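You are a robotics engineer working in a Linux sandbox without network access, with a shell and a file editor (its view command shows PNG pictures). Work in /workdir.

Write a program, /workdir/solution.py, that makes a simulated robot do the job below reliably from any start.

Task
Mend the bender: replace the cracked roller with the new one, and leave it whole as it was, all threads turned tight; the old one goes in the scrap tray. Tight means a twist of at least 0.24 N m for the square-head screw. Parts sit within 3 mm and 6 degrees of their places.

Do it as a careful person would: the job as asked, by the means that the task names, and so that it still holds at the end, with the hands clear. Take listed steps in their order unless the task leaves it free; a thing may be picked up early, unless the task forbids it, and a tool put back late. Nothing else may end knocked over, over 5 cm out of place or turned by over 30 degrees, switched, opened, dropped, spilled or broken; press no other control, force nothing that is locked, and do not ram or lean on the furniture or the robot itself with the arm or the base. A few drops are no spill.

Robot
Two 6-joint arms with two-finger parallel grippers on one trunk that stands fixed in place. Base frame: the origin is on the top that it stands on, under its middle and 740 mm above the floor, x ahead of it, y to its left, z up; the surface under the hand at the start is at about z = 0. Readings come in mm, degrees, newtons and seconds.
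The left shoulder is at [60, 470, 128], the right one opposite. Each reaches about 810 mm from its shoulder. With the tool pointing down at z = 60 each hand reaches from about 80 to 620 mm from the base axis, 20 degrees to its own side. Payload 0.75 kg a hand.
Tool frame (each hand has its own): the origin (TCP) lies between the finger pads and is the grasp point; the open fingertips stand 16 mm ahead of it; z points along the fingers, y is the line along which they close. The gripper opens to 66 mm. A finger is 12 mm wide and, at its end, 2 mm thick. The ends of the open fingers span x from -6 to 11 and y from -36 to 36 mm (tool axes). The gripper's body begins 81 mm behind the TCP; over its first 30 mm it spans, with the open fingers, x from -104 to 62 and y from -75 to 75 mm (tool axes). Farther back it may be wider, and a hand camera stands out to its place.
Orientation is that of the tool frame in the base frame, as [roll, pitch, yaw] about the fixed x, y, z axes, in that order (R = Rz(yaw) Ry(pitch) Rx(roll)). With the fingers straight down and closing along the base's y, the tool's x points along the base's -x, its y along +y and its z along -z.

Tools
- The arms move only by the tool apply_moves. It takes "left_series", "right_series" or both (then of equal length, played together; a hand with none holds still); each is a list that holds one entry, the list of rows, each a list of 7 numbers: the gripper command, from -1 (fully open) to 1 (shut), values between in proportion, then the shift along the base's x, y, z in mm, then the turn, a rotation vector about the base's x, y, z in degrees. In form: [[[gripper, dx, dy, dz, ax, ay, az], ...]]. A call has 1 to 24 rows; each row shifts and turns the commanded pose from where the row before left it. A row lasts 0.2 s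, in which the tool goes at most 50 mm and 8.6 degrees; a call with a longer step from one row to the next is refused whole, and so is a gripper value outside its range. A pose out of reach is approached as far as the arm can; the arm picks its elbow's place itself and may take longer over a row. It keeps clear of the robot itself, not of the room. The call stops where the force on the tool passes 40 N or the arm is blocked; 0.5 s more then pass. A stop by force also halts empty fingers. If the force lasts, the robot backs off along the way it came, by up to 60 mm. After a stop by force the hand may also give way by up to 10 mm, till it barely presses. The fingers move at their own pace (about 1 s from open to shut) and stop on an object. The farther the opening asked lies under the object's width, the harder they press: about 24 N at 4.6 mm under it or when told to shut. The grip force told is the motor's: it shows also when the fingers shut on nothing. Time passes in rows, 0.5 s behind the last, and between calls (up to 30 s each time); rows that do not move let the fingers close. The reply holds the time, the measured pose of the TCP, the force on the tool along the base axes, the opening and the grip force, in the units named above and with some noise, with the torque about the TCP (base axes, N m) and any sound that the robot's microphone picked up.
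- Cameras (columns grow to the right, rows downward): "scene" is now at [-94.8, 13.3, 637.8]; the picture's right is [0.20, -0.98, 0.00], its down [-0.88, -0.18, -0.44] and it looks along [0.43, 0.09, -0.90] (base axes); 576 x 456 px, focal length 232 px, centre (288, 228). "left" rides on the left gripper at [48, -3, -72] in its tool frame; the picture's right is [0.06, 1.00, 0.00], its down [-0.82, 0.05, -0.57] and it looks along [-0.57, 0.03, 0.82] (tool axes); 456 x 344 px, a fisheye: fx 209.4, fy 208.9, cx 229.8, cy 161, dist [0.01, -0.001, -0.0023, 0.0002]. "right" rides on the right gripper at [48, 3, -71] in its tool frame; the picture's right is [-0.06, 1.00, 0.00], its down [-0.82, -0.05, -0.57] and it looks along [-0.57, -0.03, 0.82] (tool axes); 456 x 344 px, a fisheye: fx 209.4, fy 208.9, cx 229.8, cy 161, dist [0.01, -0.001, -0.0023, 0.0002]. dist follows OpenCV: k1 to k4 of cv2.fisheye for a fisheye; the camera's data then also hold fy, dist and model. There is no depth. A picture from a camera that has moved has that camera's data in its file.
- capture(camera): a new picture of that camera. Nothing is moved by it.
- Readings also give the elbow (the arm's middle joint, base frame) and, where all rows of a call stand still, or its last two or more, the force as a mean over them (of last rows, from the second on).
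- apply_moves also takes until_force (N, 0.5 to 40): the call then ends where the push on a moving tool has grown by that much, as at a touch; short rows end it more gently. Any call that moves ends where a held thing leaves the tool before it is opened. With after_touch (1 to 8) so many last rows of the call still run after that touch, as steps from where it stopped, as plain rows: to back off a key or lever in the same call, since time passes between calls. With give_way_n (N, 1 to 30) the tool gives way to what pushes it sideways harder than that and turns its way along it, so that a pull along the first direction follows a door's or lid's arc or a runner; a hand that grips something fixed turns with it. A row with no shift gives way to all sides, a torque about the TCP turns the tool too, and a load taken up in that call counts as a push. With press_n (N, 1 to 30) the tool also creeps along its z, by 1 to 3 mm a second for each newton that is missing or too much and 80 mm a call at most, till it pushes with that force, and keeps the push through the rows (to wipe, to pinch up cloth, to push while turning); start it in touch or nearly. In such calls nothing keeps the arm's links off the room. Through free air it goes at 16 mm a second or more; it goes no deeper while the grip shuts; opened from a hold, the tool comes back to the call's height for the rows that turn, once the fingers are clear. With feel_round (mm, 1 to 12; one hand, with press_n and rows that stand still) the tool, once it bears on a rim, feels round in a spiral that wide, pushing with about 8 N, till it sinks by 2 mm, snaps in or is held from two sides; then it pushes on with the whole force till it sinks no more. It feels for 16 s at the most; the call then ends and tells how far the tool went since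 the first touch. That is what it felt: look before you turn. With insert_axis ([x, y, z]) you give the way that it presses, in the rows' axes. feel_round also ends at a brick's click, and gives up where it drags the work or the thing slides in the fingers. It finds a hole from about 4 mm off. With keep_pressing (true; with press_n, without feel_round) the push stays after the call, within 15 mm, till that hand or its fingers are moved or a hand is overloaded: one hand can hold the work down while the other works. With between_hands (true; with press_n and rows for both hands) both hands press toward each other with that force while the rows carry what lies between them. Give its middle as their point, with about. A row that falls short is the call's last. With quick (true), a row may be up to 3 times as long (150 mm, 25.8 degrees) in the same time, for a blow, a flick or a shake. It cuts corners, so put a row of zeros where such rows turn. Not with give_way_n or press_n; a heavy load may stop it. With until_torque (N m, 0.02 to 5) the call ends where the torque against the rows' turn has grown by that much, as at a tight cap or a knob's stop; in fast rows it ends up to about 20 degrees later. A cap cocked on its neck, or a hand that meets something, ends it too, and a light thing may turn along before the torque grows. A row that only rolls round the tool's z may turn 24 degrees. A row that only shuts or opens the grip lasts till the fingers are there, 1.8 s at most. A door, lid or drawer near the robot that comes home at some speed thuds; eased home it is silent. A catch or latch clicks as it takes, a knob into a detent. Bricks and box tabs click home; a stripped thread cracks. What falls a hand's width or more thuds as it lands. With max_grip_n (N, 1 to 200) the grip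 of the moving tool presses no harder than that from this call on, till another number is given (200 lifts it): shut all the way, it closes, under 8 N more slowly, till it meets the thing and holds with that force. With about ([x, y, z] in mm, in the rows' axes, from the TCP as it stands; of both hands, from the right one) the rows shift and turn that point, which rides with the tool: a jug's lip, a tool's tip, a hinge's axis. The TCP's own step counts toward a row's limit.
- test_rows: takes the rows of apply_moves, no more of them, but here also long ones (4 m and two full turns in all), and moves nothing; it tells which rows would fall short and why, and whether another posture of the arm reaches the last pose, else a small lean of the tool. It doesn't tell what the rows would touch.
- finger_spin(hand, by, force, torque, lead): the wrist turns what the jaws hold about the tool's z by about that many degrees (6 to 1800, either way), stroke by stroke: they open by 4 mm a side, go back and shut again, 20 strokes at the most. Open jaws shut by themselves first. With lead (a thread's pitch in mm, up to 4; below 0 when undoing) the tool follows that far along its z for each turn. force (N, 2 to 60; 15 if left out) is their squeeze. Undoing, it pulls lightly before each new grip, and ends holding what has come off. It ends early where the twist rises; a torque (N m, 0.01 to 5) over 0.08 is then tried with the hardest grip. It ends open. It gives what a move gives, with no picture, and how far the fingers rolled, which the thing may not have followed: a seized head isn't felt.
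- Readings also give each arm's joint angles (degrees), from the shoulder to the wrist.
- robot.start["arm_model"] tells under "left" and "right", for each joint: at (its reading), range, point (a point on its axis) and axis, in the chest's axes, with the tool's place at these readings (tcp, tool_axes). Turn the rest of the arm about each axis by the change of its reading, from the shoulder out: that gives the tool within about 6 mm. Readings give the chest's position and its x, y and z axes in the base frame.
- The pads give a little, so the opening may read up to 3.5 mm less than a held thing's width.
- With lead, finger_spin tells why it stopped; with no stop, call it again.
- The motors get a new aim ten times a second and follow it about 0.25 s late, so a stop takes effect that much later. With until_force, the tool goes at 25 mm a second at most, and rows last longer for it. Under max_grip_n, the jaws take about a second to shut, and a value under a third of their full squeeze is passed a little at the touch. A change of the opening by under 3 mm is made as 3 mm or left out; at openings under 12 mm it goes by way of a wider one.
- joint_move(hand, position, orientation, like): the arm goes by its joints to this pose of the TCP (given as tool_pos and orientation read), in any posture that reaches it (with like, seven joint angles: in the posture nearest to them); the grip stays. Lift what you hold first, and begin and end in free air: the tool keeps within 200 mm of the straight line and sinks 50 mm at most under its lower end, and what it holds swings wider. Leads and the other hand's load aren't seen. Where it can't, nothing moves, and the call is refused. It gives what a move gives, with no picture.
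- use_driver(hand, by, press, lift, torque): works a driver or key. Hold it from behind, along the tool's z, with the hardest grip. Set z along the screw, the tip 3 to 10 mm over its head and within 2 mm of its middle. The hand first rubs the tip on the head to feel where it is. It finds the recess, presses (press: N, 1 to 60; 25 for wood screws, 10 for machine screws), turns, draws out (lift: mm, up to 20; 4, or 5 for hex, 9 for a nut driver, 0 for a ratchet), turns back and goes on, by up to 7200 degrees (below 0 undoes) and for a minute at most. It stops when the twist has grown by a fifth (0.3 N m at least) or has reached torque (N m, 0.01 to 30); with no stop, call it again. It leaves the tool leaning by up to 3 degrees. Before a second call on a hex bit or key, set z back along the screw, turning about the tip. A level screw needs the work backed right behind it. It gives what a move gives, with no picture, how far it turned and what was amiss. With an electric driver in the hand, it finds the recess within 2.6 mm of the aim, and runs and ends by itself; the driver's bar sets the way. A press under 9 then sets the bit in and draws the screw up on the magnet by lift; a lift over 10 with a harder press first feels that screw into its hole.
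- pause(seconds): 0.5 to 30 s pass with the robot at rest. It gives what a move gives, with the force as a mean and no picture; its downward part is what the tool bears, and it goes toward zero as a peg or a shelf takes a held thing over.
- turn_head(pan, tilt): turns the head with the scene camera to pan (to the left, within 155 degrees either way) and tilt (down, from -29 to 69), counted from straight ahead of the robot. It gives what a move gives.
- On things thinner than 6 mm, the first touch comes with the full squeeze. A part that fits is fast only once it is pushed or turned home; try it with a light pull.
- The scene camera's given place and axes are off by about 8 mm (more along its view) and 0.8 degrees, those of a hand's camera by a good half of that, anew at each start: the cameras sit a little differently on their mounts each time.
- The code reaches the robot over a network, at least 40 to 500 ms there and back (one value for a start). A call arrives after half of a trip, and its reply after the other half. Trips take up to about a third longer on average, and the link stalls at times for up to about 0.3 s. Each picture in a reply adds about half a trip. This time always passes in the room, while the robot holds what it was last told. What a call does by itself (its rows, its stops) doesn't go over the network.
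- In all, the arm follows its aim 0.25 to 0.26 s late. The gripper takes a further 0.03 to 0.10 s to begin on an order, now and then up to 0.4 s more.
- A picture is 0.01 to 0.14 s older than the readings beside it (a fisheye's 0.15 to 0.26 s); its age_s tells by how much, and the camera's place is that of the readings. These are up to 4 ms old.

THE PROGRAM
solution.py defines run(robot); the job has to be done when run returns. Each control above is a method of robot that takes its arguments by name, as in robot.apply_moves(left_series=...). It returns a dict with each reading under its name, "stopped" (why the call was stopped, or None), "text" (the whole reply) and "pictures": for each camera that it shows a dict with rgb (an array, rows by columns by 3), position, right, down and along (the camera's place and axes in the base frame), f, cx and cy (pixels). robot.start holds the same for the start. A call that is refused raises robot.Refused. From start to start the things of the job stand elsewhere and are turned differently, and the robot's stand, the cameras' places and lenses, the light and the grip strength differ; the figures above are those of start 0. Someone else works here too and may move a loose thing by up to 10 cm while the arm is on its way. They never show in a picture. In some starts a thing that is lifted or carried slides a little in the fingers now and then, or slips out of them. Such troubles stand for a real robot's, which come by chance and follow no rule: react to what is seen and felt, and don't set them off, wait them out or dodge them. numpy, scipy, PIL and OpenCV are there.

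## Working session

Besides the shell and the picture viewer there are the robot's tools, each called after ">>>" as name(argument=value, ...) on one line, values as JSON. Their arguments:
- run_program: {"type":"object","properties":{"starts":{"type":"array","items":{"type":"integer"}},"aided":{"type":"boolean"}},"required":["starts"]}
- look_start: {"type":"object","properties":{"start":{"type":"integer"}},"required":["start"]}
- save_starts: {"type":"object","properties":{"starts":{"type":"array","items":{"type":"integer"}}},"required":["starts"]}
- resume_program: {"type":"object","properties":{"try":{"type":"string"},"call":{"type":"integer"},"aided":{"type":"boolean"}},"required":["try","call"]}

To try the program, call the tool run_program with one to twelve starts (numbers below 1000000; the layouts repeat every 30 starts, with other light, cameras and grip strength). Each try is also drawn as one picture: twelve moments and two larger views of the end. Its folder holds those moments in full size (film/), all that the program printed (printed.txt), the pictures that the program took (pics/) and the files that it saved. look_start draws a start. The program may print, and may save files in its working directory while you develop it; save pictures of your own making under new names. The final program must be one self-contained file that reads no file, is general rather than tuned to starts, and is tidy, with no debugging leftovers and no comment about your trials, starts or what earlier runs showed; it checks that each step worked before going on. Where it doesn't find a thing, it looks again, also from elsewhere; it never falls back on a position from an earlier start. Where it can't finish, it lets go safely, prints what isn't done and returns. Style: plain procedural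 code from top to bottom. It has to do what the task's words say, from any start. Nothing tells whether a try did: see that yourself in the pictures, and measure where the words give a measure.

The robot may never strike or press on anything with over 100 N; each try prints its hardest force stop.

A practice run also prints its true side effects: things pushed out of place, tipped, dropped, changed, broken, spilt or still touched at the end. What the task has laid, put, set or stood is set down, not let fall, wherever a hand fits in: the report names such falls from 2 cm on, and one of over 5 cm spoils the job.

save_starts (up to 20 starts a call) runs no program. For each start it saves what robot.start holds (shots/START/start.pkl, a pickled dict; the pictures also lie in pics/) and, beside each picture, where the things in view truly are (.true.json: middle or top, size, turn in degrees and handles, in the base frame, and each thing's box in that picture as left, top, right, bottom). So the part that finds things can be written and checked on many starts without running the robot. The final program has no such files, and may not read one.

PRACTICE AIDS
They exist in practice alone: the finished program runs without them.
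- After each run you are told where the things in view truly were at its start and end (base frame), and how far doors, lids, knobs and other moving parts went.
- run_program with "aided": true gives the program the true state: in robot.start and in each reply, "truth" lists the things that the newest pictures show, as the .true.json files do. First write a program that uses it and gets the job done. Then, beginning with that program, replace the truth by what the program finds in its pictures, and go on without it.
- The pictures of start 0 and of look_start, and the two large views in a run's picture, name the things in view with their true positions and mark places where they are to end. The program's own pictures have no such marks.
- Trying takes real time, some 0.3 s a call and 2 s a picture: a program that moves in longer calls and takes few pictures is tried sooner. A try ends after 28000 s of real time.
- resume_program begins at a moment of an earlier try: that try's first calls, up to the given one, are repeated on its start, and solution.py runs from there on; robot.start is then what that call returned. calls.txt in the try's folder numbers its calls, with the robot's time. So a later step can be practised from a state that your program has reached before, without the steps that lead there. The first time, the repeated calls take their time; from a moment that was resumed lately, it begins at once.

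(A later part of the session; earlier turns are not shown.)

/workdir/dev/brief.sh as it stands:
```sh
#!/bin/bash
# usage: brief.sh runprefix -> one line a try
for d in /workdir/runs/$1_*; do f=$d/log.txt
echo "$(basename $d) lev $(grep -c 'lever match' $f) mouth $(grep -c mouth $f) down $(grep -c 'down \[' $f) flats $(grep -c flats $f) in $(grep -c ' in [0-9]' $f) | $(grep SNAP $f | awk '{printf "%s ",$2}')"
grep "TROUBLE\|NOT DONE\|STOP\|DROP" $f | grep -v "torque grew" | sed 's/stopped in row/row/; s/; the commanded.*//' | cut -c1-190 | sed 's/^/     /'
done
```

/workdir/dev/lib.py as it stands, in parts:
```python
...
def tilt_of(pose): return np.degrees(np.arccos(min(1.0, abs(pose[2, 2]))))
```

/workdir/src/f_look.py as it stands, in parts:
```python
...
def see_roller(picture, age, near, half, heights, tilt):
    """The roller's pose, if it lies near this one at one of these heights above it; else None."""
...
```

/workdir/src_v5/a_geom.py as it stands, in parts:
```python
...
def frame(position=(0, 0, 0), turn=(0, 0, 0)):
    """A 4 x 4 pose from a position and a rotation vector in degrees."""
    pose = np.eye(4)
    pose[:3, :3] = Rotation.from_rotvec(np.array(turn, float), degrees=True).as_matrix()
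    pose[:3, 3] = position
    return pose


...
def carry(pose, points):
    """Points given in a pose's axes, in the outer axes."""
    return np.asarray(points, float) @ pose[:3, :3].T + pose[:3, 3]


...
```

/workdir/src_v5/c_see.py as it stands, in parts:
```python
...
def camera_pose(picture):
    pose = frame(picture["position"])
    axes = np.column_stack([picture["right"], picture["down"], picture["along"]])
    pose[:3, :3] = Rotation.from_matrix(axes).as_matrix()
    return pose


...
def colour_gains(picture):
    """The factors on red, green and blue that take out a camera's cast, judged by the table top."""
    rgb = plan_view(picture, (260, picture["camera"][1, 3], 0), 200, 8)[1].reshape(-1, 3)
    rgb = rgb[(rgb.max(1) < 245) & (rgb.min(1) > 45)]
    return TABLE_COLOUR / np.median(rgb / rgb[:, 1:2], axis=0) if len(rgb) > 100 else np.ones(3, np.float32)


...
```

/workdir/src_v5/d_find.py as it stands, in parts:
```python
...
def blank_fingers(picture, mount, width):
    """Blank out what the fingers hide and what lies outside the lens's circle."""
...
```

View /workdir/runs/048_start275/film.png

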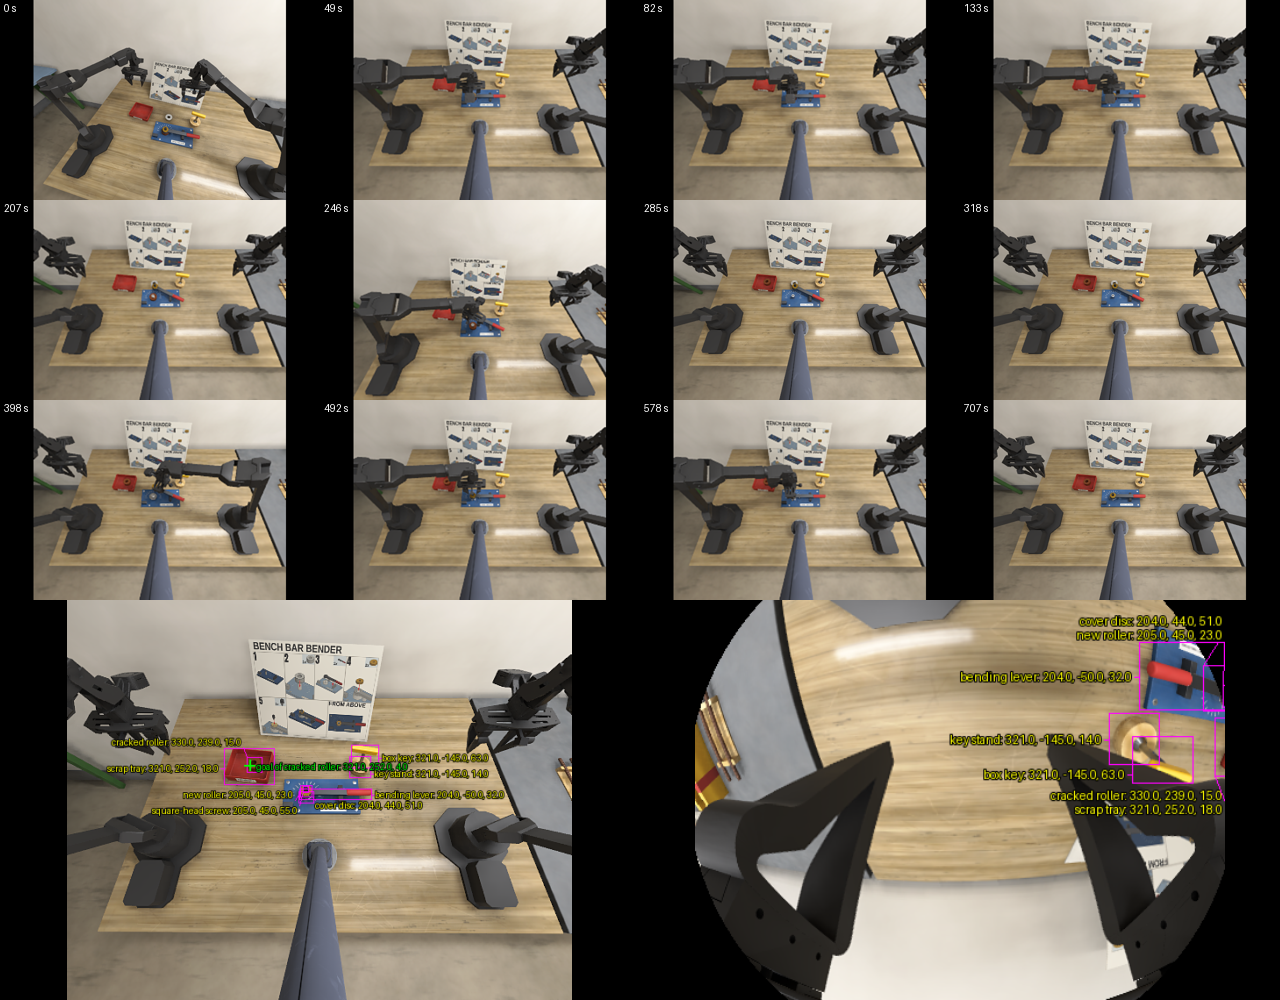

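```bash
cd /workdir; for s in 275 236 232; do echo == $s; sed -n '/SNAP 6/,$p' runs/048_start$s/log.txt | cut -c1-150 | grep -v " see \|look n"; done
```

```text
== 275
#266 458s SNAP 6
#309 533s flats [left [207.9  45.4  83. ] z[-0.2  0.3] h180 F[ 0. -1.  1.] M0.02 w10.8]
#336 580s flats [left [207.1  46.6  82.2] z[-0.2  0.1] h-90 F[ 2. -4.  0.] M0.00 w10.8]
#338 587s in 0 [left [204.6  43.9  81.2] z[-0.4 -0.2] h0 F[-1. -2.  7.] M-0.01 w10.8] None
#343 602s in 270 [left [205.8  43.7  82. ] z[-0.3 -0. ] h1 F[-0. -2. -0.] M0.05 w10.8] None
#348 617s in 540 [left [205.1  43.7  81.2] z[-0.3 -0.1] h0 F[ 1. -2. -1.] M0.06 w10.8] None
#353 632s in 810 [left [204.4  43.6  81.8] z[-0.5 -0. ] h0 F[ 0. -4.  0.] M0.05 w10.8] None
#359 649s in 1080 [left [205.6  43.8  77.7] z[-0.4 -0.1] h1 F[-0. -2. -0.] M0.01 w10.8] None
#364 660s STOP apply_moves stopped in row 8 (left hand): the torque grew by the amount asked; the commanded pose is now the measured one
#364 660s in 1350 [left [209.1  44.2  79.4] z[ 0.2 -0.3] h-166 F[-0.  1.  1.] M-0.23 w10.8] stopped in row 8 (left hand): the torque grew by the amoun
#366 663s SNAP 7
#384 695s flats [-3.  6. -1.] [left [207.7  44.5  77.1] z[0.  0.1] h104 F[ 0. -1.  0.] M-0.03 w10.8]
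#385 696s tight [left [207.6  44.5  77.1] z[-0.   0.1] h101 F[ 0. -3.  1.] M0.31 w10.8]
#386 697s tight [left [207.5  44.5  77.1] z[-0.1  0.1] h98 F[-0.  0. -0.] M0.39 w10.8]
#387 698s tight [left [207.4  44.4  77.1] z[-0.2  0. ] h94 F[-0.  2.  0.] M0.43 w11.2]
#392 707s END
== 236
#213 331s SNAP 6
#229 351s flats [right [252.9  -1.5  84. ] z[ 0.1 -0.2] h-90 F[-1. -3.  1.] M0.00 w10.8]
#240 369s flats [right [251.6  -1.8  82.3] z[-0.1  0.2] h0 F[ 3. 10.  0.] M0.01 w10.8]
#242 376s in 0 [right [255.2  -4.8  81.2] z[0.  0.2] h91 F[-1. -5.  4.] M0.04 w10.8] None
#247 390s in 270 [right [254.6  -3.1  80.6] z[ 0.1 -0.1] h91 F[2. 5. 1.] M0.05 w10.8] None
#253 406s in 540 [right [255.   -4.   81.4] z[ 0.  -0.2] h90 F[2. 2. 3.] M-0.01 w10.8] None
#258 421s in 810 [right [255.1  -4.7  80. ] z[-0.  -0.5] h90 F[3. 3. 4.] M0.02 w10.8] None
#263 435s in 1080 [right [255.   -3.9  79.3] z[-0.1 -0.1] h90 F[2. 6. 0.] M0.03 w10.8] None
#269 450s STOP apply_moves stopped in row 8 (right hand): the torque grew by the amount asked; the commanded pose is now the measured one
#269 450s in 1350 [right [254.4   2.2  81.1] z[0.4 1.2] h-84 F[-2. -3.  2.] M-0.18 w10.9] stopped in row 8 (right hand): the torque grew by the amount
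#271 452s SNAP 7
#285 473s flats [0. 0. 3.] [right [254.1  -1.8  76.9] z[ 0.  -0.1] h-174 F[2. 4. 0.] M-0.04 w10.8]
#286 474s tight [right [254.1  -1.9  76.9] z[ 0. -0.] h-177 F[3. 6. 3.] M0.28 w10.9]
#287 475s tight [right [254.1  -2.1  76.9] z[ 0.1 -0. ] h180 F[-1. -1. -0.] M0.27 w10.9]
#288 476s tight [right [254.1  -2.2  76.9] z[ 0.1 -0.1] h176 F[2. 4. 5.] M0.37 w10.9]
#289 476s tight [right [254.1  -2.4  76.9] z[ 0.2 -0.2] h172 F[ 1. -0.  1.] M0.46 w11.1]
#294 485s END
== 232
#250 361s SNAP 6
#265 381s flats [left [252.2  96.   83. ] z[-0.5  0. ] h-178 F[ 1. -2.  2.] M-0.01 w10.9]
#274 395s flats [left [252.4  97.7  82.2] z[-0.1  0.2] h-88 F[-0.  1. -0.] M-0.06 w10.9]
#276 401s in 0 [left [249.3  94.1  81.4] z[-0.6 -0.3] h2 F[-2. -1.  1.] M0.01 w10.9] None
#281 415s in 270 [left [250.6  93.8  84.7] z[-0.3 -0.3] h2 F[-1. -3.  0.] M0.00 w10.9] None
#286 429s in 540 [left [250.9  94.3  82.9] z[-0.4 -0.3] h2 F[ 0. -3.  0.] M0.04 w10.9] None
#291 442s in 810 [left [251.   94.2  81.7] z[-0.4 -0.4] h2 F[ 1. -5. -3.] M0.06 w10.9] None
#297 459s in 1080 [left [250.3  93.8  79.9] z[-0.3 -0.3] h2 F[ 1. -3. -3.] M0.02 w10.9] None
#302 472s STOP apply_moves stopped in row 10 (left hand): the torque grew by the amount asked; the commanded pose is now the measured one
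#302 472s in 1350 [left [256.1  93.3  78. ] z[ 0.3 -1.1] h166 F[0. 1. 2.] M-0.18 w10.9] stopped in row 10 (left hand): the torque grew by the amount a
#304 474s SNAP 7
#318 492s flats [0. 1. 4.] [left [252.5  95.7  76.9] z[-0.1  0.1] h166 F[ 2. -3.  3.] M-0.08 w10.9]
#319 492s tight [left [252.6  95.6  76.8] z[0.1 0.1] h163 F[ 2. -2.  4.] M0.22 w10.9]
#320 493s tight [left [252.4  95.5  76.9] z[ 0.1 -0. ] h159 F[ 2. -2.  0.] M0.30 w10.9]
#321 494s tight [left [252.4  95.3  76.8] z[ 0.1 -0. ] h156 F[ 2. -3.  3.] M0.35 w11.0]
#322 495s tight [left [252.3  95.2  76.8] z[ 0.1 -0.1] h152 F[ 1. -3.  1.] M0.39 w11.0]
#323 495s tight [left [252.1  95.4  76.8] z[ 0.1 -0.1] h148 F[ 1. -4.  1.] M0.44 w11.4]
#328 503s END
```

>>> run_program(starts=[237,238,239,240,241,242,243,244,246,247,248,249], aided=true)

```text
start 237: the program ran to its end; ended at 538 s after 340 calls; force stops 0; side effects: none; picture: runs/049_start237/film.png
truly, at the start (base frame, mm): new roller middle [219.0, -313.0, 11.0], turned -19.0 degrees; bending lever middle [255.0, 0.0, 32.0], turned -90.0 degrees; cover disc middle [255.0, 95.0, 51.0], turned -90.0 degrees; square-head screw middle [255.0, 95.0, 55.0], turned -90.0 degrees; cracked roller middle [255.0, 95.0, 23.0], turned -90.0 degrees; bender scrap top [352.0, 352.0, 4.0], turned -128.0 degrees; box key middle [360.0, -127.0, 63.0], turned -57.0 degrees; key stand middle [360.0, -127.0, 14.0], turned -57.0 degrees; scrap tray middle [352.0, 352.0, 18.0], turned -128.0 degrees; leaflet middle [572.0, -38.0, 133.0], turned -97.0 degrees
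truly, at the end (base frame, mm): new roller middle [255.0, 95.0, 23.0], turned 55.0 degrees; bending lever middle [254.0, 0.0, 32.0], turned -90.0 degrees; cover disc middle [255.0, 94.0, 51.0], turned -90.0 degrees; square-head screw middle [255.0, 95.0, 55.0], turned -31.0 degrees; cracked roller middle [362.0, 350.0, 15.0], turned 125.0 degrees; bender scrap top [352.0, 352.0, 4.0], turned -128.0 degrees; scrap tray middle [352.0, 352.0, 18.0], turned -128.0 degrees; box key middle [360.0, -127.0, 63.0], turned -57.0 degrees; key stand middle [360.0, -127.0, 14.0], turned -57.0 degrees
The screw was twisted with 0.53 N m.

start 238: the program ran to its end; ended at 510 s after 305 calls; force stops 0; side effects: none; picture: runs/049_start238/film.png
truly, at the start (base frame, mm): new roller middle [116.0, -195.0, 11.0], turned -16.0 degrees; bending lever middle [205.0, -50.0, 32.0], turned -90.0 degrees; cover disc middle [205.0, 45.0, 51.0], turned -90.0 degrees; square-head screw middle [205.0, 45.0, 55.0], turned -90.0 degrees; cracked roller middle [205.0, 45.0, 23.0], turned -90.0 degrees; bender scrap top [299.0, 229.0, 4.0], turned -97.0 degrees; box key middle [227.0, -298.0, 63.0], turned -74.0 degrees; scrap tray middle [299.0, 229.0, 18.0], turned -97.0 degrees; key stand middle [227.0, -298.0, 14.0], turned -74.0 degrees; leaflet middle [552.0, 6.0, 133.0], turned -91.0 degrees
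truly, at the end (base frame, mm): new roller middle [205.0, 45.0, 23.0], turned 44.0 degrees; bending lever middle [205.0, -50.0, 32.0], turned -90.0 degrees; cover disc middle [205.0, 46.0, 51.0], turned -90.0 degrees; square-head screw middle [205.0, 45.0, 55.0], turned -27.0 degrees; cracked roller middle [309.0, 223.0, 15.0], turned 145.0 degrees; bender scrap top [299.0, 229.0, 4.0], turned -97.0 degrees; box key middle [227.0, -298.0, 63.0], turned -74.0 degrees; key stand middle [227.0, -298.0, 14.0], turned -74.0 degrees; scrap tray middle [299.0, 229.0, 18.0], turned -97.0 degrees
The screw was twisted with 0.43 N m.

start 239: the program ran to its end; ended at 470 s after 297 calls; force stops 0; side effects: none; picture: runs/049_start239/film.png
truly, at the start (base frame, mm): new roller middle [95.0, -91.0, 11.0], turned 127.0 degrees; bending lever middle [255.0, -50.0, 32.0], turned -90.0 degrees; cover disc middle [255.0, 45.0, 51.0], turned -90.0 degrees; square-head screw middle [255.0, 45.0, 55.0], turned -90.0 degrees; cracked roller middle [255.0, 45.0, 23.0], turned -90.0 degrees; bender scrap top [213.0, 288.0, 4.0], turned -117.0 degrees; scrap tray middle [213.0, 288.0, 18.0], turned -117.0 degrees; box key middle [300.0, -308.0, 63.0], turned -86.0 degrees; leaflet middle [604.0, -61.0, 133.0], turned -93.0 degrees; key stand middle [300.0, -308.0, 14.0], turned -86.0 degrees
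truly, at the end (base frame, mm): new roller middle [255.0, 45.0, 23.0], turned 172.0 degrees; bending lever middle [255.0, -50.0, 32.0], turned -90.0 degrees; cover disc middle [254.0, 45.0, 51.0], turned -90.0 degrees; square-head screw middle [255.0, 45.0, 55.0], turned -29.0 degrees; cracked roller middle [224.0, 276.0, 15.0], turned -114.0 degrees; bender scrap top [213.0, 287.0, 4.0], turned -117.0 degrees; box key middle [300.0, -308.0, 63.0], turned -86.0 degrees; key stand middle [300.0, -308.0, 14.0], turned -86.0 degrees; scrap tray middle [213.0, 287.0, 18.0], turned -117.0 degrees
The screw was twisted with 0.50 N m.

start 240: the program ran to its end; ended at 562 s after 379 calls; force stops 0; side effects: none; picture: runs/049_start240/film.png
truly, at the start (base frame, mm): new roller middle [196.0, -192.0, 11.0], turned 172.0 degrees; bending lever middle [305.0, -50.0, 32.0], turned -90.0 degrees; cover disc middle [305.0, 45.0, 51.0], turned -90.0 degrees; square-head screw middle [305.0, 45.0, 55.0], turned -90.0 degrees; cracked roller middle [305.0, 45.0, 23.0], turned -90.0 degrees; bender scrap top [226.0, 261.0, 4.0], turned -97.0 degrees; box key middle [345.0, -283.0, 63.0], turned -74.0 degrees; scrap tray middle [226.0, 261.0, 18.0], turned -97.0 degrees; key stand middle [345.0, -283.0, 14.0], turned -74.0 degrees; leaflet middle [609.0, -73.0, 133.0], turned -105.0 degrees
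truly, at the end (base frame, mm): new roller middle [305.0, 45.0, 23.0], turned 98.0 degrees; bending lever middle [305.0, -50.0, 32.0], turned -90.0 degrees; cover disc middle [305.0, 45.0, 51.0], turned -87.0 degrees; square-head screw middle [305.0, 45.0, 55.0], turned -26.0 degrees; cracked roller middle [230.0, 272.0, 15.0], turned -109.0 degrees; bender scrap top [226.0, 261.0, 4.0], turned -97.0 degrees; box key middle [345.0, -283.0, 63.0], turned -74.0 degrees; scrap tray middle [226.0, 261.0, 18.0], turned -97.0 degrees; key stand middle [345.0, -283.0, 14.0], turned -74.0 degrees
The screw was twisted with 0.34 N m.
The screw was twisted with 0.32 N m.
The screw was twisted with 0.32 N m.

start 241: the program ran to its end; ended at 687 s after 388 calls; force stops 0; side effects: none; picture: runs/049_start241/film.png
truly, at the start (base frame, mm): new roller middle [112.0, -249.0, 11.0], turned -48.0 degrees; bending lever middle [205.0, -50.0, 32.0], turned -90.0 degrees; cover disc middle [205.0, 45.0, 51.0], turned -90.0 degrees; square-head screw middle [205.0, 45.0, 55.0], turned -90.0 degrees; cracked roller middle [205.0, 45.0, 23.0], turned -90.0 degrees; bender scrap top [140.0, 223.0, 4.0], turned -69.0 degrees; box key middle [223.0, -287.0, 63.0], turned -71.0 degrees; leaflet middle [502.0, 55.0, 133.0], turned -88.0 degrees; key stand middle [223.0, -287.0, 14.0], turned -71.0 degrees; scrap tray middle [140.0, 223.0, 18.0], turned -69.0 degrees
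truly, at the end (base frame, mm): new roller middle [205.0, 45.0, 23.0], turned -16.0 degrees; bending lever middle [205.0, -50.0, 32.0], turned -90.0 degrees; cover disc middle [205.0, 46.0, 51.0], turned -91.0 degrees; square-head screw middle [205.0, 45.0, 55.0], turned -27.0 degrees; cracked roller middle [138.0, 229.0, 15.0], turned -85.0 degrees; bender scrap top [140.0, 223.0, 4.0], turned -69.0 degrees; box key middle [223.0, -287.0, 63.0], turned -71.0 degrees; key stand middle [223.0, -287.0, 14.0], turned -71.0 degrees; scrap tray middle [140.0, 223.0, 18.0], turned -69.0 degrees
Setback: the right jaws stand at 45.4 mm instead of 49.8 mm.
The screw was twisted with 0.32 N m.
The screw was twisted with 0.28 N m.
The screw was twisted with 0.34 N m.

start 242: the program ran to its end; ended at 494 s after 322 calls; force stops 0; side effects: none; picture: runs/049_start242/film.png
truly, at the start (base frame, mm): new roller middle [204.0, -268.0, 11.0], turned 157.0 degrees; bending lever middle [205.0, 50.0, 32.0], turned -90.0 degrees; cover disc middle [205.0, 145.0, 51.0], turned -90.0 degrees; square-head screw middle [205.0, 145.0, 55.0], turned -90.0 degrees; cracked roller middle [205.0, 145.0, 23.0], turned -90.0 degrees; bender scrap top [306.0, 385.0, 4.0], turned -113.0 degrees; scrap tray middle [306.0, 385.0, 18.0], turned -113.0 degrees; reinforcing bar middle [245.0, -774.0, 17.0], turned -90.0 degrees; bar rack middle [245.0, -795.0, 10.0], turned -90.0 degrees; box key middle [194.0, -130.0, 63.0], turned -85.0 degrees; reinforcing bar middle [245.0, -816.0, 17.0], turned -90.0 degrees; key stand middle [194.0, -130.0, 14.0], turned -85.0 degrees
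truly, at the end (base frame, mm): new roller middle [205.0, 145.0, 23.0], turned -70.0 degrees; bending lever middle [204.0, 50.0, 32.0], turned -90.0 degrees; cover disc middle [205.0, 144.0, 51.0], turned -90.0 degrees; square-head screw middle [205.0, 145.0, 55.0], turned -27.0 degrees; cracked roller middle [310.0, 376.0, 15.0], turned 140.0 degrees; bender scrap top [306.0, 385.0, 4.0], turned -113.0 degrees; scrap tray middle [306.0, 385.0, 18.0], turned -113.0 degrees; box key middle [194.0, -130.0, 63.0], turned -85.0 degrees; key stand middle [194.0, -130.0, 14.0], turned -85.0 degrees; reinforcing bar middle [245.0, -774.0, 17.0], turned -90.0 degrees
The screw was twisted with 0.45 N m.

start 243: the program ran to its end; ended at 601 s after 347 calls; force stops 0; side effects: none; picture: runs/049_start243/film.png
truly, at the start (base frame, mm): new roller middle [400.0, -41.0, 11.0], turned 175.0 degrees; bending lever middle [305.0, 0.0, 32.0], turned -90.0 degrees; cover disc middle [305.0, 95.0, 51.0], turned -90.0 degrees; square-head screw middle [305.0, 95.0, 55.0], turned -90.0 degrees; cracked roller middle [305.0, 95.0, 23.0], turned -90.0 degrees; bender scrap top [418.0, 273.0, 4.0], turned -63.0 degrees; box key middle [346.0, -268.0, 63.0], turned -100.0 degrees; scrap tray middle [418.0, 273.0, 18.0], turned -63.0 degrees; key stand middle [346.0, -268.0, 14.0], turned -100.0 degrees; leaflet middle [636.0, 24.0, 133.0], turned -85.0 degrees
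truly, at the end (base frame, mm): new roller middle [305.0, 95.0, 23.0], turned 45.0 degrees; bending lever middle [305.0, 0.0, 32.0], turned -90.0 degrees; cover disc middle [305.0, 94.0, 51.0], turned -89.0 degrees; square-head screw middle [305.0, 95.0, 55.0], turned -15.0 degrees; cracked roller middle [436.0, 278.0, 15.0], turned 149.0 degrees; bender scrap top [418.0, 273.0, 4.0], turned -63.0 degrees; box key middle [346.0, -268.0, 63.0], turned -100.0 degrees; key stand middle [346.0, -268.0, 14.0], turned -100.0 degrees; scrap tray middle [418.0, 273.0, 18.0], turned -63.0 degrees
The screw was twisted with 0.46 N m.

start 244: the program ran to its end; ended at 547 s after 324 calls; force stops 0; side effects: none; picture: runs/049_start244/film.png
truly, at the start (base frame, mm): new roller middle [436.0, -82.0, 11.0], turned 44.0 degrees; bending lever middle [305.0, -50.0, 32.0], turned -90.0 degrees; cover disc middle [305.0, 45.0, 51.0], turned -90.0 degrees; square-head screw middle [305.0, 45.0, 55.0], turned -90.0 degrees; cracked roller middle [305.0, 45.0, 23.0], turned -90.0 degrees; bender scrap top [271.0, 241.0, 4.0], turned -106.0 degrees; box key middle [311.0, -249.0, 63.0], turned -85.0 degrees; scrap tray middle [271.0, 241.0, 18.0], turned -106.0 degrees; key stand middle [311.0, -249.0, 14.0], turned -85.0 degrees; leaflet middle [625.0, -45.0, 133.0], turned -98.0 degrees
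truly, at the end (base frame, mm): new roller middle [305.0, 45.0, 23.0], turned -120.0 degrees; bending lever middle [306.0, -50.0, 32.0], turned -90.0 degrees; cover disc middle [305.0, 46.0, 51.0], turned -90.0 degrees; square-head screw middle [305.0, 45.0, 55.0], turned -15.0 degrees; cracked roller middle [277.0, 243.0, 15.0], turned -104.0 degrees; bender scrap top [271.0, 241.0, 4.0], turned -106.0 degrees; box key middle [311.0, -249.0, 63.0], turned -85.0 degrees; scrap tray middle [271.0, 241.0, 18.0], turned -106.0 degrees; key stand middle [311.0, -249.0, 14.0], turned -85.0 degrees
The screw was twisted with 0.39 N m.

start 246: the program ran to its end; ended at 469 s after 305 calls; force stops 0; side effects: none; picture: runs/049_start246/film.png
truly, at the start (base frame, mm): new roller middle [66.0, -100.0, 11.0], turned -13.0 degrees; bending lever middle [305.0, -50.0, 32.0], turned -90.0 degrees; cover disc middle [305.0, 45.0, 51.0], turned -90.0 degrees; square-head screw middle [305.0, 45.0, 55.0], turned -90.0 degrees; cracked roller middle [305.0, 45.0, 23.0], turned -90.0 degrees; bender scrap top [433.0, 220.0, 4.0], turned -100.0 degrees; box key middle [266.0, -319.0, 63.0], turned -113.0 degrees; scrap tray middle [433.0, 220.0, 18.0], turned -100.0 degrees; key stand middle [266.0, -319.0, 14.0], turned -113.0 degrees; leaflet middle [631.0, -122.0, 133.0], turned -79.0 degrees
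truly, at the end (base frame, mm): new roller middle [305.0, 45.0, 23.0], turned -15.0 degrees; bending lever middle [305.0, -50.0, 32.0], turned -90.0 degrees; cover disc middle [305.0, 46.0, 51.0], turned -90.0 degrees; square-head screw middle [305.0, 45.0, 55.0], turned -15.0 degrees; cracked roller middle [446.0, 224.0, 15.0], turned 140.0 degrees; bender scrap top [433.0, 220.0, 4.0], turned -100.0 degrees; box key middle [266.0, -319.0, 63.0], turned -113.0 degrees; key stand middle [266.0, -319.0, 14.0], turned -113.0 degrees; scrap tray middle [433.0, 220.0, 18.0], turned -100.0 degrees
The screw was twisted with 0.45 N m.

start 247: the program ran to its end; ended at 559 s after 328 calls; force stops 0; side effects: none; picture: runs/049_start247/film.png
truly, at the start (base frame, mm): new roller middle [134.0, -153.0, 11.0], turned -30.0 degrees; bending lever middle [255.0, -100.0, 32.0], turned -90.0 degrees; cover disc middle [255.0, -5.0, 51.0], turned -90.0 degrees; square-head screw middle [255.0, -5.0, 55.0], turned -90.0 degrees; cracked roller middle [255.0, -5.0, 23.0], turned -90.0 degrees; bender scrap top [243.0, 266.0, 4.0], turned -75.0 degrees; box key middle [275.0, -282.0, 63.0], turned -119.0 degrees; key stand middle [275.0, -282.0, 14.0], turned -119.0 degrees; leaflet middle [519.0, 47.0, 133.0], turned -97.0 degrees; scrap tray middle [243.0, 266.0, 18.0], turned -75.0 degrees
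truly, at the end (base frame, mm): new roller middle [255.0, -4.0, 23.0], turned 60.0 degrees; bending lever middle [255.0, -100.0, 32.0], turned -90.0 degrees; cover disc middle [255.0, -5.0, 51.0], turned -90.0 degrees; square-head screw middle [255.0, -5.0, 55.0], turned -32.0 degrees; cracked roller middle [256.0, 269.0, 15.0], turned -92.0 degrees; bender scrap top [243.0, 266.0, 4.0], turned -75.0 degrees; box key middle [275.0, -282.0, 63.0], turned -119.0 degrees; key stand middle [275.0, -282.0, 14.0], turned -119.0 degrees; scrap tray middle [243.0, 266.0, 18.0], turned -75.0 degrees
The screw was twisted with 0.47 N m.

start 248: the program ran to its end; ended at 521 s after 333 calls; force stops 0; side effects: none; picture: runs/049_start248/film.png
truly, at the start (base frame, mm): new roller middle [55.0, -95.0, 11.0], turned -7.0 degrees; bending lever middle [255.0, -100.0, 32.0], turned -90.0 degrees; cover disc middle [255.0, -5.0, 51.0], turned -90.0 degrees; square-head screw middle [255.0, -5.0, 55.0], turned -90.0 degrees; cracked roller middle [255.0, -5.0, 23.0], turned -90.0 degrees; bender scrap top [245.0, 243.0, 4.0], turned -74.0 degrees; scrap tray middle [245.0, 243.0, 18.0], turned -74.0 degrees; box key middle [403.0, -321.0, 63.0], turned -58.0 degrees; leaflet middle [502.0, 13.0, 133.0], turned -104.0 degrees; key stand middle [403.0, -321.0, 14.0], turned -58.0 degrees
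truly, at the end (base frame, mm): new roller middle [255.0, -5.0, 23.0], turned 55.0 degrees; bending lever middle [255.0, -100.0, 32.0], turned -90.0 degrees; cover disc middle [255.0, -5.0, 51.0], turned -87.0 degrees; square-head screw middle [255.0, -5.0, 55.0], turned -29.0 degrees; cracked roller middle [250.0, 248.0, 15.0], turned -91.0 degrees; bender scrap top [245.0, 243.0, 4.0], turned -74.0 degrees; box key middle [403.0, -321.0, 63.0], turned -58.0 degrees; scrap tray middle [245.0, 243.0, 18.0], turned -74.0 degrees; key stand middle [403.0, -321.0, 14.0], turned -58.0 degrees
The screw was twisted with 0.49 N m.

start 249: the program ran to its end; ended at 613 s after 332 calls; force stops 0; side effects: none; picture: runs/049_start249/film.png
truly, at the start (base frame, mm): new roller middle [135.0, -165.0, 11.0], turned 180.0 degrees; bending lever middle [305.0, -50.0, 32.0], turned -90.0 degrees; cover disc middle [305.0, 45.0, 51.0], turned -90.0 degrees; square-head screw middle [305.0, 45.0, 55.0], turned -90.0 degrees; cracked roller middle [305.0, 45.0, 23.0], turned -90.0 degrees; bender scrap top [306.0, 317.0, 4.0], turned -82.0 degrees; scrap tray middle [306.0, 317.0, 18.0], turned -82.0 degrees; box key middle [290.0, -339.0, 63.0], turned -79.0 degrees; key stand middle [290.0, -339.0, 14.0], turned -79.0 degrees; leaflet middle [608.0, -157.0, 133.0], turned -102.0 degrees
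truly, at the end (base frame, mm): new roller middle [305.0, 45.0, 23.0], turned -44.0 degrees; bending lever middle [305.0, -50.0, 32.0], turned -90.0 degrees; cover disc middle [305.0, 46.0, 51.0], turned -91.0 degrees; square-head screw middle [305.0, 45.0, 55.0], turned -33.0 degrees; cracked roller middle [310.0, 318.0, 15.0], turned -95.0 degrees; bender scrap top [306.0, 317.0, 4.0], turned -82.0 degrees; box key middle [290.0, -339.0, 63.0], turned -79.0 degrees; key stand middle [290.0, -339.0, 14.0], turned -79.0 degrees; scrap tray middle [306.0, 317.0, 18.0], turned -82.0 degrees
The screw was twisted with 0.51 N m.
```

```bash
cd /workdir; bash dev/brief.sh 049
```

```text
049_start237 lev 4 mouth 1 down 2 flats 3 in 6 | 0s 27s 124s 175s 226s 307s 372s 508s 
049_start238 lev 4 mouth 1 down 1 flats 3 in 6 | 0s 28s 126s 182s 231s 277s 344s 480s 
049_start239 lev 4 mouth 1 down 1 flats 3 in 6 | 0s 26s 120s 172s 216s 256s 321s 441s 
049_start240 lev 4 mouth 1 down 1 flats 5 in 6 | 0s 26s 122s 172s 215s 258s 327s 479s 
049_start241 lev 4 mouth 2 down 1 flats 5 in 6 | 0s 32s 137s 199s 252s 366s 441s 575s 
     #169 304s TROUBLE the right jaws stand at 45.4 mm instead of 49.8 mm ['fit_new_roller:557', 'lower_over_post:534', 'check_grip:16']
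049_start242 lev 4 mouth 1 down 2 flats 3 in 6 | 0s 24s 115s 162s 207s 295s 354s 465s 
049_start243 lev 4 mouth 1 down 2 flats 3 in 6 | 0s 31s 137s 190s 242s 338s 414s 558s 
049_start244 lev 4 mouth 1 down 1 flats 3 in 6 | 0s 29s 132s 188s 237s 292s 359s 513s 
049_start246 lev 4 mouth 1 down 1 flats 3 in 6 | 0s 26s 119s 169s 216s 256s 325s 438s 
049_start247 lev 4 mouth 1 down 1 flats 3 in 6 | 0s 29s 131s 191s 241s 293s 377s 528s 
049_start248 lev 4 mouth 1 down 1 flats 3 in 6 | 0s 27s 123s 177s 221s 260s 332s 484s 
049_start249 lev 4 mouth 1 down 1 flats 5 in 6 | 0s 32s 137s 200s 252s 307s 389s 576s 
```

```bash
cd /workdir; for s in 240 241 249; do echo == $s; sed -n '/ in 1350/,$p' runs/049_start$s/log.txt | cut -c1-130 | grep -v " see \|look n"; done; sed -n '/SNAP 4/,/SNAP 5/p' runs/049_start241/log.txt | cut -c1-150
```

```text
== 240
#307 476s in 1350 [left [310.8  41.4  80.6] z[ 0.7 -0.4] h167 F[-2.  3.  0.] M-0.17 w11.1] stopped in row 10 (left hand): the torq
#309 479s SNAP 7
#335 512s flats [4. 2. 2.] [left [308.2  43.8  79. ] z[-0.1 -0. ] h167 F[-0.  2.  1.] M-0.03 w11.1]
#336 513s tight [left [308.1  43.7  79. ] z[-0.  -0.1] h164 F[-3.  3.  0.] M0.26 w11.1]
#337 514s tight [left [308.   43.5  79. ] z[-0.1 -0.1] h160 F[-2.  1. -0.] M0.27 w11.2]
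#338 515s tight [left [307.9  43.4  79.1] z[-0.1 -0.1] h156 F[-3.  2. -1.] M0.37 w11.3]
#339 515s tight [left [307.7  43.3  79.2] z[-0.2 -0.1] h152 F[-4.  2. -0.] M0.28 w11.8]
#340 516s tight [left [307.6  42.9  79.1] z[-0.2 -0.2] h148 F[-1.  0.  0.] M0.32 w12.5]
#354 532s flats [2. 1. 4.] [left [307.1  43.9  78.3] z[0.1 0.3] h156 F[-0.  1.  0.] M0.03 w11.1]
#355 533s tight [left [307.1  43.8  78.3] z[0.1 0.2] h154 F[-0. -1. -0.] M0.32 w11.3]
#356 534s tight [left [306.8  43.8  78.4] z[-0.   0.3] h150 F[-2.  2.  1.] M0.34 w12.0]
#357 535s tight [left [306.3  44.   78.4] z[-0.   0.3] h145 F[-3.  3. -0.] M0.25 w12.7]
#372 553s flats [-1.  3. -1.] [left [309.7  42.6  77.1] z[-0.1  0.1] h154 F[-2.  3.  0.] M0.11 w11.3]
#373 554s tight [left [309.6  42.5  77.2] z[-0.2  0.1] h151 F[ 1. -4. -0.] M0.32 w11.8]
#374 555s tight [left [309.4  42.3  77.3] z[-0.2  0.1] h147 F[-1. -1.  0.] M0.31 w12.5]
#379 562s END
== 241
#311 572s in 1350 [left [214.5  43.6  79.5] z[ 0.4 -1. ] h164 F[-1.  2.  0.] M-0.11 w11.1] stopped in row 10 (left hand): the torq
#313 575s SNAP 7
#336 613s flats [-2.  1.  1.] [left [210.9  46.9  77.7] z[-0.2  0.1] h164 F[ 0. -3.  0.] M0.00 w11.1]
#337 614s tight [left [210.9  46.8  77.7] z[-0.1  0.2] h162 F[-0. -3. -0.] M0.27 w11.1]
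#338 615s tight [left [210.8  46.6  77.7] z[-0.1  0.1] h158 F[-0. -0. -0.] M0.29 w11.1]
#339 616s tight [left [210.7  46.5  77.7] z[-0.2  0.1] h154 F[-2. -1.  0.] M0.32 w11.3]
#340 617s tight [left [210.5  46.5  77.7] z[-0.2  0.1] h150 F[-1.  1.  0.] M0.30 w11.8]
#341 618s tight [left [210.2  46.4  77.9] z[-0.3  0.1] h146 F[-2.  1.  0.] M0.27 w12.6]
#362 650s flats [1. 2. 0.] [left [210.8  46.9  78. ] z[-0.2  0.3] h154 F[ 0. -3.  0.] M0.08 w11.1]
#363 651s tight [left [210.7  46.8  78. ] z[-0.4  0.2] h151 F[ 1. -3.  2.] M0.29 w11.5]
#364 652s tight [left [210.5  46.8  78. ] z[-0.4  0.3] h148 F[ 1. -3.  3.] M0.28 w12.0]
#365 653s tight [left [209.8  46.6  77.9] z[-0.3  0.2] h144 F[ 1. -3.  3.] M0.28 w12.8]
#380 675s flats [2. 0. 1.] [left [211.8  46.3  79.1] z[-0.2 -0.1] h154 F[ 1. -4. -0.] M0.05 w10.9]
#381 676s tight [left [211.6  46.2  79.1] z[-0.3 -0.2] h152 F[ 0. -4.  1.] M0.33 w11.3]
#382 677s tight [left [210.9  46.   79.2] z[-0.3 -0.1] h148 F[-1. -1. -0.] M0.35 w11.8]
#383 678s tight [left [210.6  45.9  79.5] z[-0.4 -0.1] h143 F[-2.  1. -0.] M0.26 w12.6]
#388 687s END
== 249
#305 573s in 1350 [left [310.3  44.1  80. ] z[ 0.6 -1.2] h163 F[-1.  2. -0.] M-0.17 w10.8] stopped in row 10 (left hand): the torq
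#307 576s SNAP 7
#322 598s flats [-5.  3.  0.] [left [306.2  47.2  75.8] z[-0.5  0.1] h163 F[ 1. -0. -0.] M-0.01 w10.8]
#323 599s tight [left [306.1  47.2  75.9] z[-0.6  0.1] h161 F[-1.  1.  0.] M0.26 w10.8]
#324 600s tight [left [306.   47.   75.9] z[-0.6  0. ] h157 F[ 1. -1. -0.] M0.27 w10.8]
#325 601s tight [left [306.   46.9  75.9] z[-0.6  0.1] h153 F[ 1. -3.  0.] M0.35 w10.8]
#326 602s tight [left [305.9  46.8  75.9] z[-0.5  0. ] h149 F[ 0. -3.  0.] M0.42 w11.1]
#327 603s tight [left [305.7  46.7  75.9] z[-0.7 -0. ] h146 F[-0. -2. -0.] M0.51 w11.1]
#332 613s END
#136 252s SNAP 4
#137 252s spot tray [146.4 228.6   0. ] 110.0
#138 252s spot key [ 230.  -292.4    0. ] 105.0
#139 252s spot new [ 118. -252.    0.] 0.0
#140 252s spot old [139. 231.   0.] 0.0
#145 264s  see new [ -93.9 -295.9   -5.8] 0.81 0.82 err [-1.  -2.  -5.8] tilt 0.7/0
#149 270s  see new [ -93.4 -297.3   -2. ] 0.71 0.86 err [-0.2 -3.2 -2. ] tilt 0.9/0
#155 280s  see new [ -93.1 -298.9   -0.8] 0.63 0.93 err [ 0.1 -3.8 -0.8] tilt 1.4/0
#159 289s  see new [ 2.2 -0.3 61.6] 0.64 0.85 err [ 1.  -1.5  2.5] tilt 1.2/2
#162 293s  see new [-0.  -0.6 54.7] 0.61 0.84 err [ 0.8 -0.5  2.7] tilt 0.7/1
#162 293s hover [-0.  -0.6 -0.3] [-0.3 -0.6  0.1]
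#163 295s slide [-1.9  2.4 33.1] [right [205.8  51.8  66.8] z[-0.1  0. ] h-45 F[ 1.  4. 10.] M-0.03 w49.6]
#164 297s slide [-2.4  3.1 32. ] [right [205.4  52.4  65.7] z[-0.4  0.3] h-45 F[-2.  3.  7.] M0.00 w49.4]
#165 298s slide [-1.9  2.1 30.4] [right [205.9  51.4  64.1] z[-0.3  0.2] h-45 F[ 1.  8. 12.] M0.00 w49.4]
#167 299s  see new [ 5.4 -6.6 49.7] 0.37 0.41 err [ 6.4 -8.9  8.5] tilt 11.3/23
#167 299s mouth [-2.   2.4 30.2] [right [205.8  51.7  63.9] z[-0.4  0.4] h-45 F[ 2.  7. 10.] M-0.01 w49.4]
#168 302s seat [-3.2  4.1 14.4] [right [204.5  53.1  48.1] z[-0.2  1. ] h-45 F[-3. -1. 12.] M-0.04 w48.3]
#169 304s TROUBLE the right jaws stand at 45.4 mm instead of 49.8 mm ['fit_new_roller:557', 'lower_over_post:534', 'check_grip:16']
#174 314s spot tray [146.4 228.6   0. ] 110.0
#175 314s spot key [ 229.2 -289.5    0. ] 105.0
#176 314s spot new [222.  58.   0.] 0.0
#177 314s spot old [139. 231.   0.] 0.0
#181 325s look n 110 jump [ 3.3  0.6 -1.2]
#181 325s  see new [-4.8  2.2 35.7] 0.77 0.62 err [-0.6  0.1 -4.4] tilt 5.1/25
#184 329s look n 117 jump [-3.5 -0.2  1.4]
#184 329s  see new [-6.4  3.  40.8] 0.68 0.68 err [-2.1  1.5  0.7] tilt 7.9/25
#190 338s  see new [-4.4  4.  43.2] 0.47 0.49 err [-2.1  2.5  2.1] tilt 7.9/22
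#194 345s  see new [ 3.7 -0.4 60.7] 0.51 0.79 err [-2.  -0.3  2.3] tilt 15.3/15
#197 349s  see new [ 2.1 -1.  53.4] 0.61 0.90 err [-0.2 -0.4  1.4] tilt 2.9/2
#197 349s hover [ 2.1 -1.  -1.6] [ 2.4 -1.6 -0.1]
#200 354s  see new [-0.6 -0.4 53.6] 0.55 0.92 err [0.4 0.4 1.6] tilt 1.0/0
#200 354s hover [-0.6 -0.4 -1.4] [ 1.  -0.3 -0.1]
#201 356s slide [-0.1  0.2 27.2] [left [213.9  45.   59.9] z[-19.1   8.2] h149 F[ 0. -1. -1.] M-0.06 w48.3]
#203 357s  see new [-0.4  0.4 38.5] 0.57 0.88 err [-0.   0.3  1.5] tilt 2.4/1
#203 357s mouth [-0.4  0.4 26.5] [left [214.4  45.1  59.1] z[-19.2   8.1] h149 F[ 0.  0. -1.] M-0.04 w48.3]
#204 360s seat [-0.1  0.1  1. ] [left [214.   45.   33.8] z[-17.4   7.5] h149 F[ 2. -2.  9.] M-0.10 w48.3]
#209 366s  see new [ 0.   1.1 13.1] 0.79 0.87 err [0.1 0.5 1.1] tilt 3.1/0
#209 366s SNAP 5
```

```bash
cd /workdir; for d in runs/04[4-9]_*; do f=$d/log.txt; [ -f $f ] || continue; n=$(grep -c "mouth" $f); s=$(grep -B1 mouth $f | grep "see new" | sed 's/.*\] \([0-9.]* [0-9.]*\) err.*tilt \(.*\)/\1 \2/' | tr '\n' ';'); k=$(sed -n '/SNAP 4/,/SNAP 5/p' $f | grep -c slide); echo "$(basename $d) slides $k: $s"; done | awk '$3!="1:"'; ls runs | grep -c "^04[4-9]"
```

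```text
044_start1087 slides 0: 
045_start201 slides 2: 0.53 0.67 1.1/1;
045_start210 slides 3: 0.64 0.88 0.6/1;
046_start214 slides 0: 
046_start216 slides 3: 0.62 0.85 4.5/2;
046_start220 slides 0: 
047_start222 slides 2: 0.66 0.78 2.1/4;
049_start241 slides 4: 0.37 0.41 11.3/23;0.57 0.88 2.4/1;
62
```

```bash
cd /workdir; cat dev/lib.py dev/show.py; python3 dev/show.py /tmp/a.png 3 1.0 049_start241:162,167,176,181,184,190
```

```text
import glob as _g
for _f in sorted(_g.glob('/workdir/src/[a-y]_*.py')): exec(compile(open(_f).read(),_f,'exec'))
import pickle, json, time, os, sys
from PIL import Image
np.set_printoptions(linewidth=200,suppress=True,precision=2)
def start_of(i):
    s=pickle.load(open(f'/workdir/shots/{i}/start.pkl','rb'))
    for p in s['pictures'].values(): p['rgb']=p['rgb'].astype(np.float32)
    return s
def truth_of(i): return {t['name']:t for t in json.load(open(f'/workdir/shots/{i}/pics/000_scene.true.json'))['things']}
def loadpic(path):
    p=json.load(open(path.replace('.png','.json'))); p['rgb']=np.array(Image.open(path).convert('RGB')).astype(np.float32); return p
def tilt_of(pose): return np.degrees(np.arccos(min(1.0, abs(pose[2, 2]))))
# usage: show.py out cols scale run:call ...
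import sys,pickle,numpy as np,cv2
from PIL import Image
out,cols,scale=sys.argv[1],int(sys.argv[2]),float(sys.argv[3]); ims=[]; C={}
for a in sys.argv[4:]:
    r,cs=a.split(':')
    M=C.setdefault(r,pickle.load(open(f'/workdir/runs/{r}/meta.pkl','rb')))
    for c in cs.split(','):
        m=[m for m in M if m['call']==int(c)][0]
        im=cv2.resize(m['pic']['rgb'],None,fx=scale,fy=scale,interpolation=cv2.INTER_CUBIC); cv2.putText(im,f'{r} {c}',(4,14),0,.45,(255,255,0),1); ims.append(im)
h=max(i.shape[0] for i in ims); w=max(i.shape[1] for i in ims); S=np.zeros((h*((len(ims)+cols-1)//cols),w*cols,3),np.uint8)
for k,i in enumerate(ims): S[k//cols*h:k//cols*h+i.shape[0],k%cols*w:k%cols*w+i.shape[1]]=i
Image.fromarray(S).save(out)
```

View /tmp/a.png

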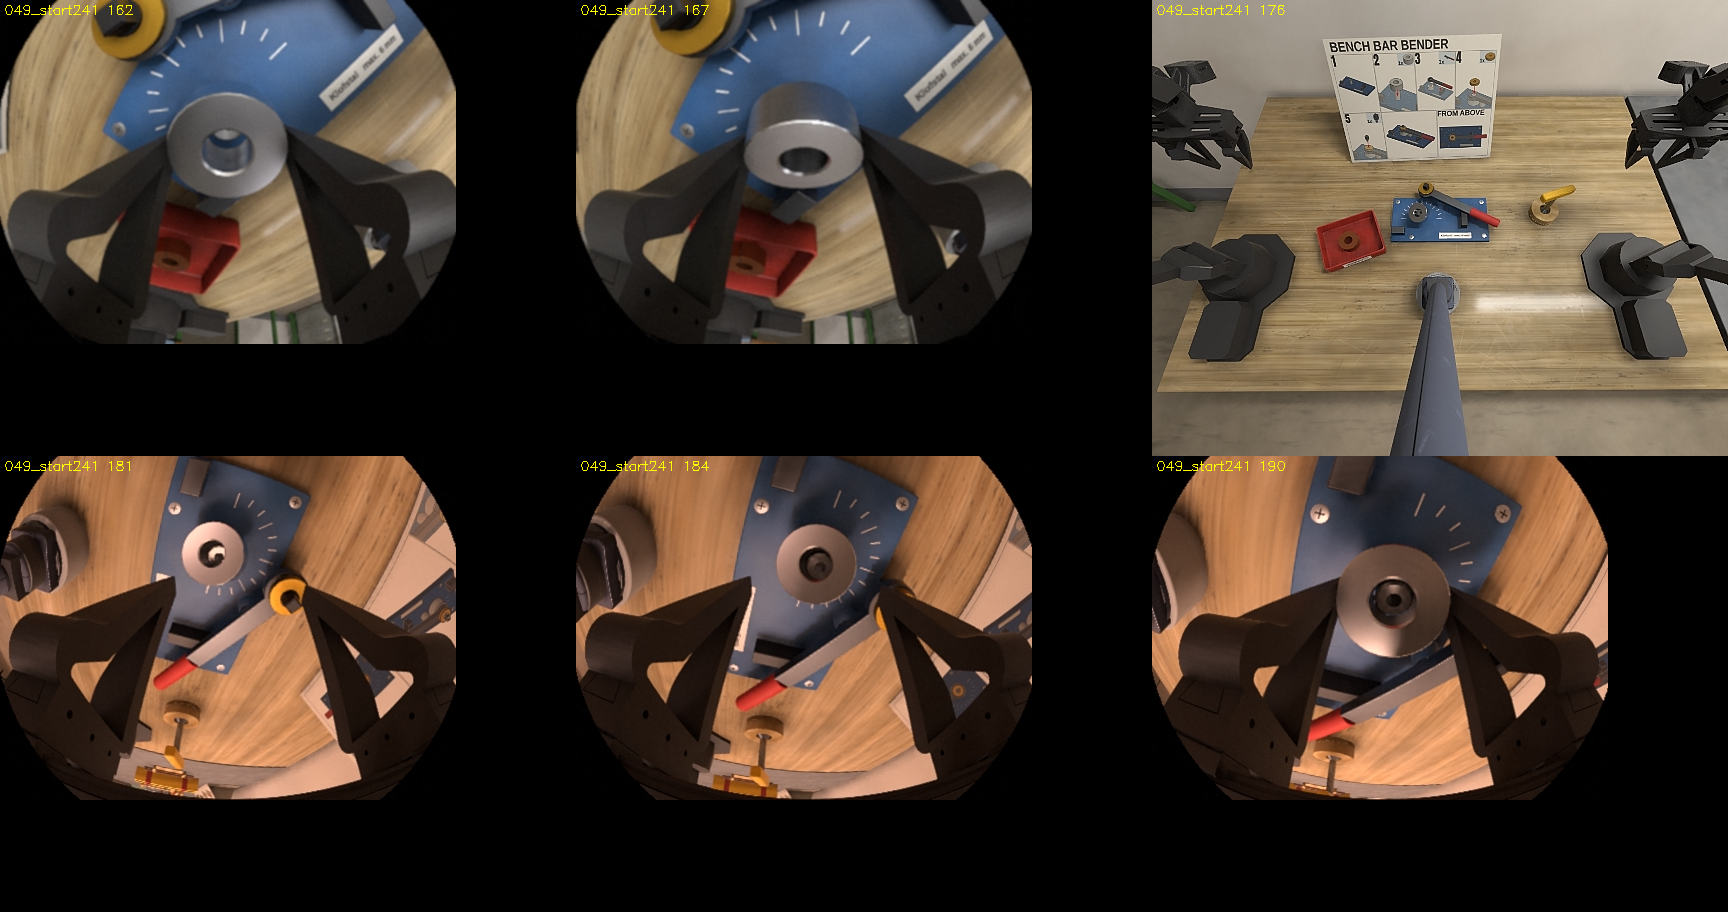

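```bash
cd /workdir; cat > dev/t_swivel.py <<'E'
exec(open('/workdir/dev/lib.py').read())
def note(*a): pass
LAST=[None]
def note_part(name,pose,score,share): LAST[0]=(pose,score,share)
def load(run,call,gains={}):
    M=pickle.load(open(f'/workdir/runs/{run}/meta.pkl','rb'))
    m=[m for m in M if m['call']==call][0]
    first=[x for x in M if x['name']==m['name']][0]
    def pic(m):
        p=dict(m['pic']); p['rgb']=p['rgb'].astype(np.float32); p['camera']=camera_pose(p); return p
    g=colour_gains(pic(first)); p=pic(m); p['rgb']=np.minimum(p['rgb']*g,255*g.min())
    mount=np.linalg.inv(m['tool'])@m['camera']
    p['rgb']=blank_fingers(p,mount,m['width']); p['camera']=m['camera']
    return p,m
for run,call,rel in (('049_start241',167,(-2,2.4,42.2)),('049_start241',162,(0,-0.6,54.7)),('049_start241',194,(-4.4+8,4-4,62))):
    p,m=load(run,call)
    near=m['bench']@frame(rel); t=m['truth']['new roller']; print(run,call,t['centre'],t['tilt'])
    for sw in (0,-12,12,-24,24,-36,36):
        mid=carry(near,11*UP); n=frame(mid,sw*m['tool'][:3,1])@frame(-mid)@near
        t0=time.time(); r=see_roller(p,'new',n,46,(-10,-5,0,5,10),4.0); pose,sc,sh=LAST[0]
        print(sw,r is not None,f'{sc:.2f} {sh:.2f}',carry(np.linalg.inv(m['bench'])@pose,11*UP).round(1),round(tilt_of(pose),1),round(time.time()-t0,2))
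E
python3 dev/t_swivel.py
```

```text
049_start241 167 [202.0, 48.0, 52.0] 23
0 False 0.37 0.38 [ 3.6 -5.2 60.2] 11.0 0.07
-12 False 0.37 0.31 [ 0.6 -1.4 53.8] 0.7 0.07
12 False 0.36 0.40 [ 4.1 -6.  61.7] 12.6 0.07
-24 False 0.37 0.28 [-1.8  3.  51.9] 20.4 0.07
24 False 0.37 0.19 [  7.7 -10.4  63.2] 26.2 0.07
-36 False 0.36 0.23 [-1.6  3.5 55.2] 32.5 0.07
36 False 0.37 0.23 [ 9.4  0.3 61.2] 36.1 0.07
049_start241 162 [204.0, 45.0, 63.0] 1
0 True 0.60 0.84 [-0.2 -0.5 65.7] 0.7 0.07
-12 True 0.62 0.85 [-0.3 -0.4 65.5] 0.2 0.07
12 True 0.59 0.81 [-0.1 -0.6 65.8] 0.9 0.07
-24 False 0.62 0.49 [-4.1  3.9 57.1] 16.3 0.07
24 False 0.61 0.44 [ 1.3 -3.3 66.5] 12.2 0.07
-36 False 0.63 0.41 [-4.9  4.8 60.3] 36.5 0.07
36 False 0.62 0.19 [ 2.2 -2.4 59.8] 30.3 0.07
049_start241 194 [208.0, 46.0, 69.0] 15
0 True 0.51 0.84 [ 1.   0.7 71.4] 15.4 0.07
-12 True 0.51 0.85 [ 1.2  0.7 71.3] 16.6 0.07
12 True 0.50 0.78 [ 0.7  0.8 71.6] 13.2 0.07
-24 True 0.51 0.84 [ 1.3  0.6 71.2] 17.3 0.07
24 False 0.50 0.44 [-1.9  2.5 70.4] 6.9 0.07
-36 True 0.51 0.68 [ 2.1  0.7 71.6] 32.2 0.07
36 False 0.48 0.21 [-6.2  3.6 72.9] 34.5 0.07
```

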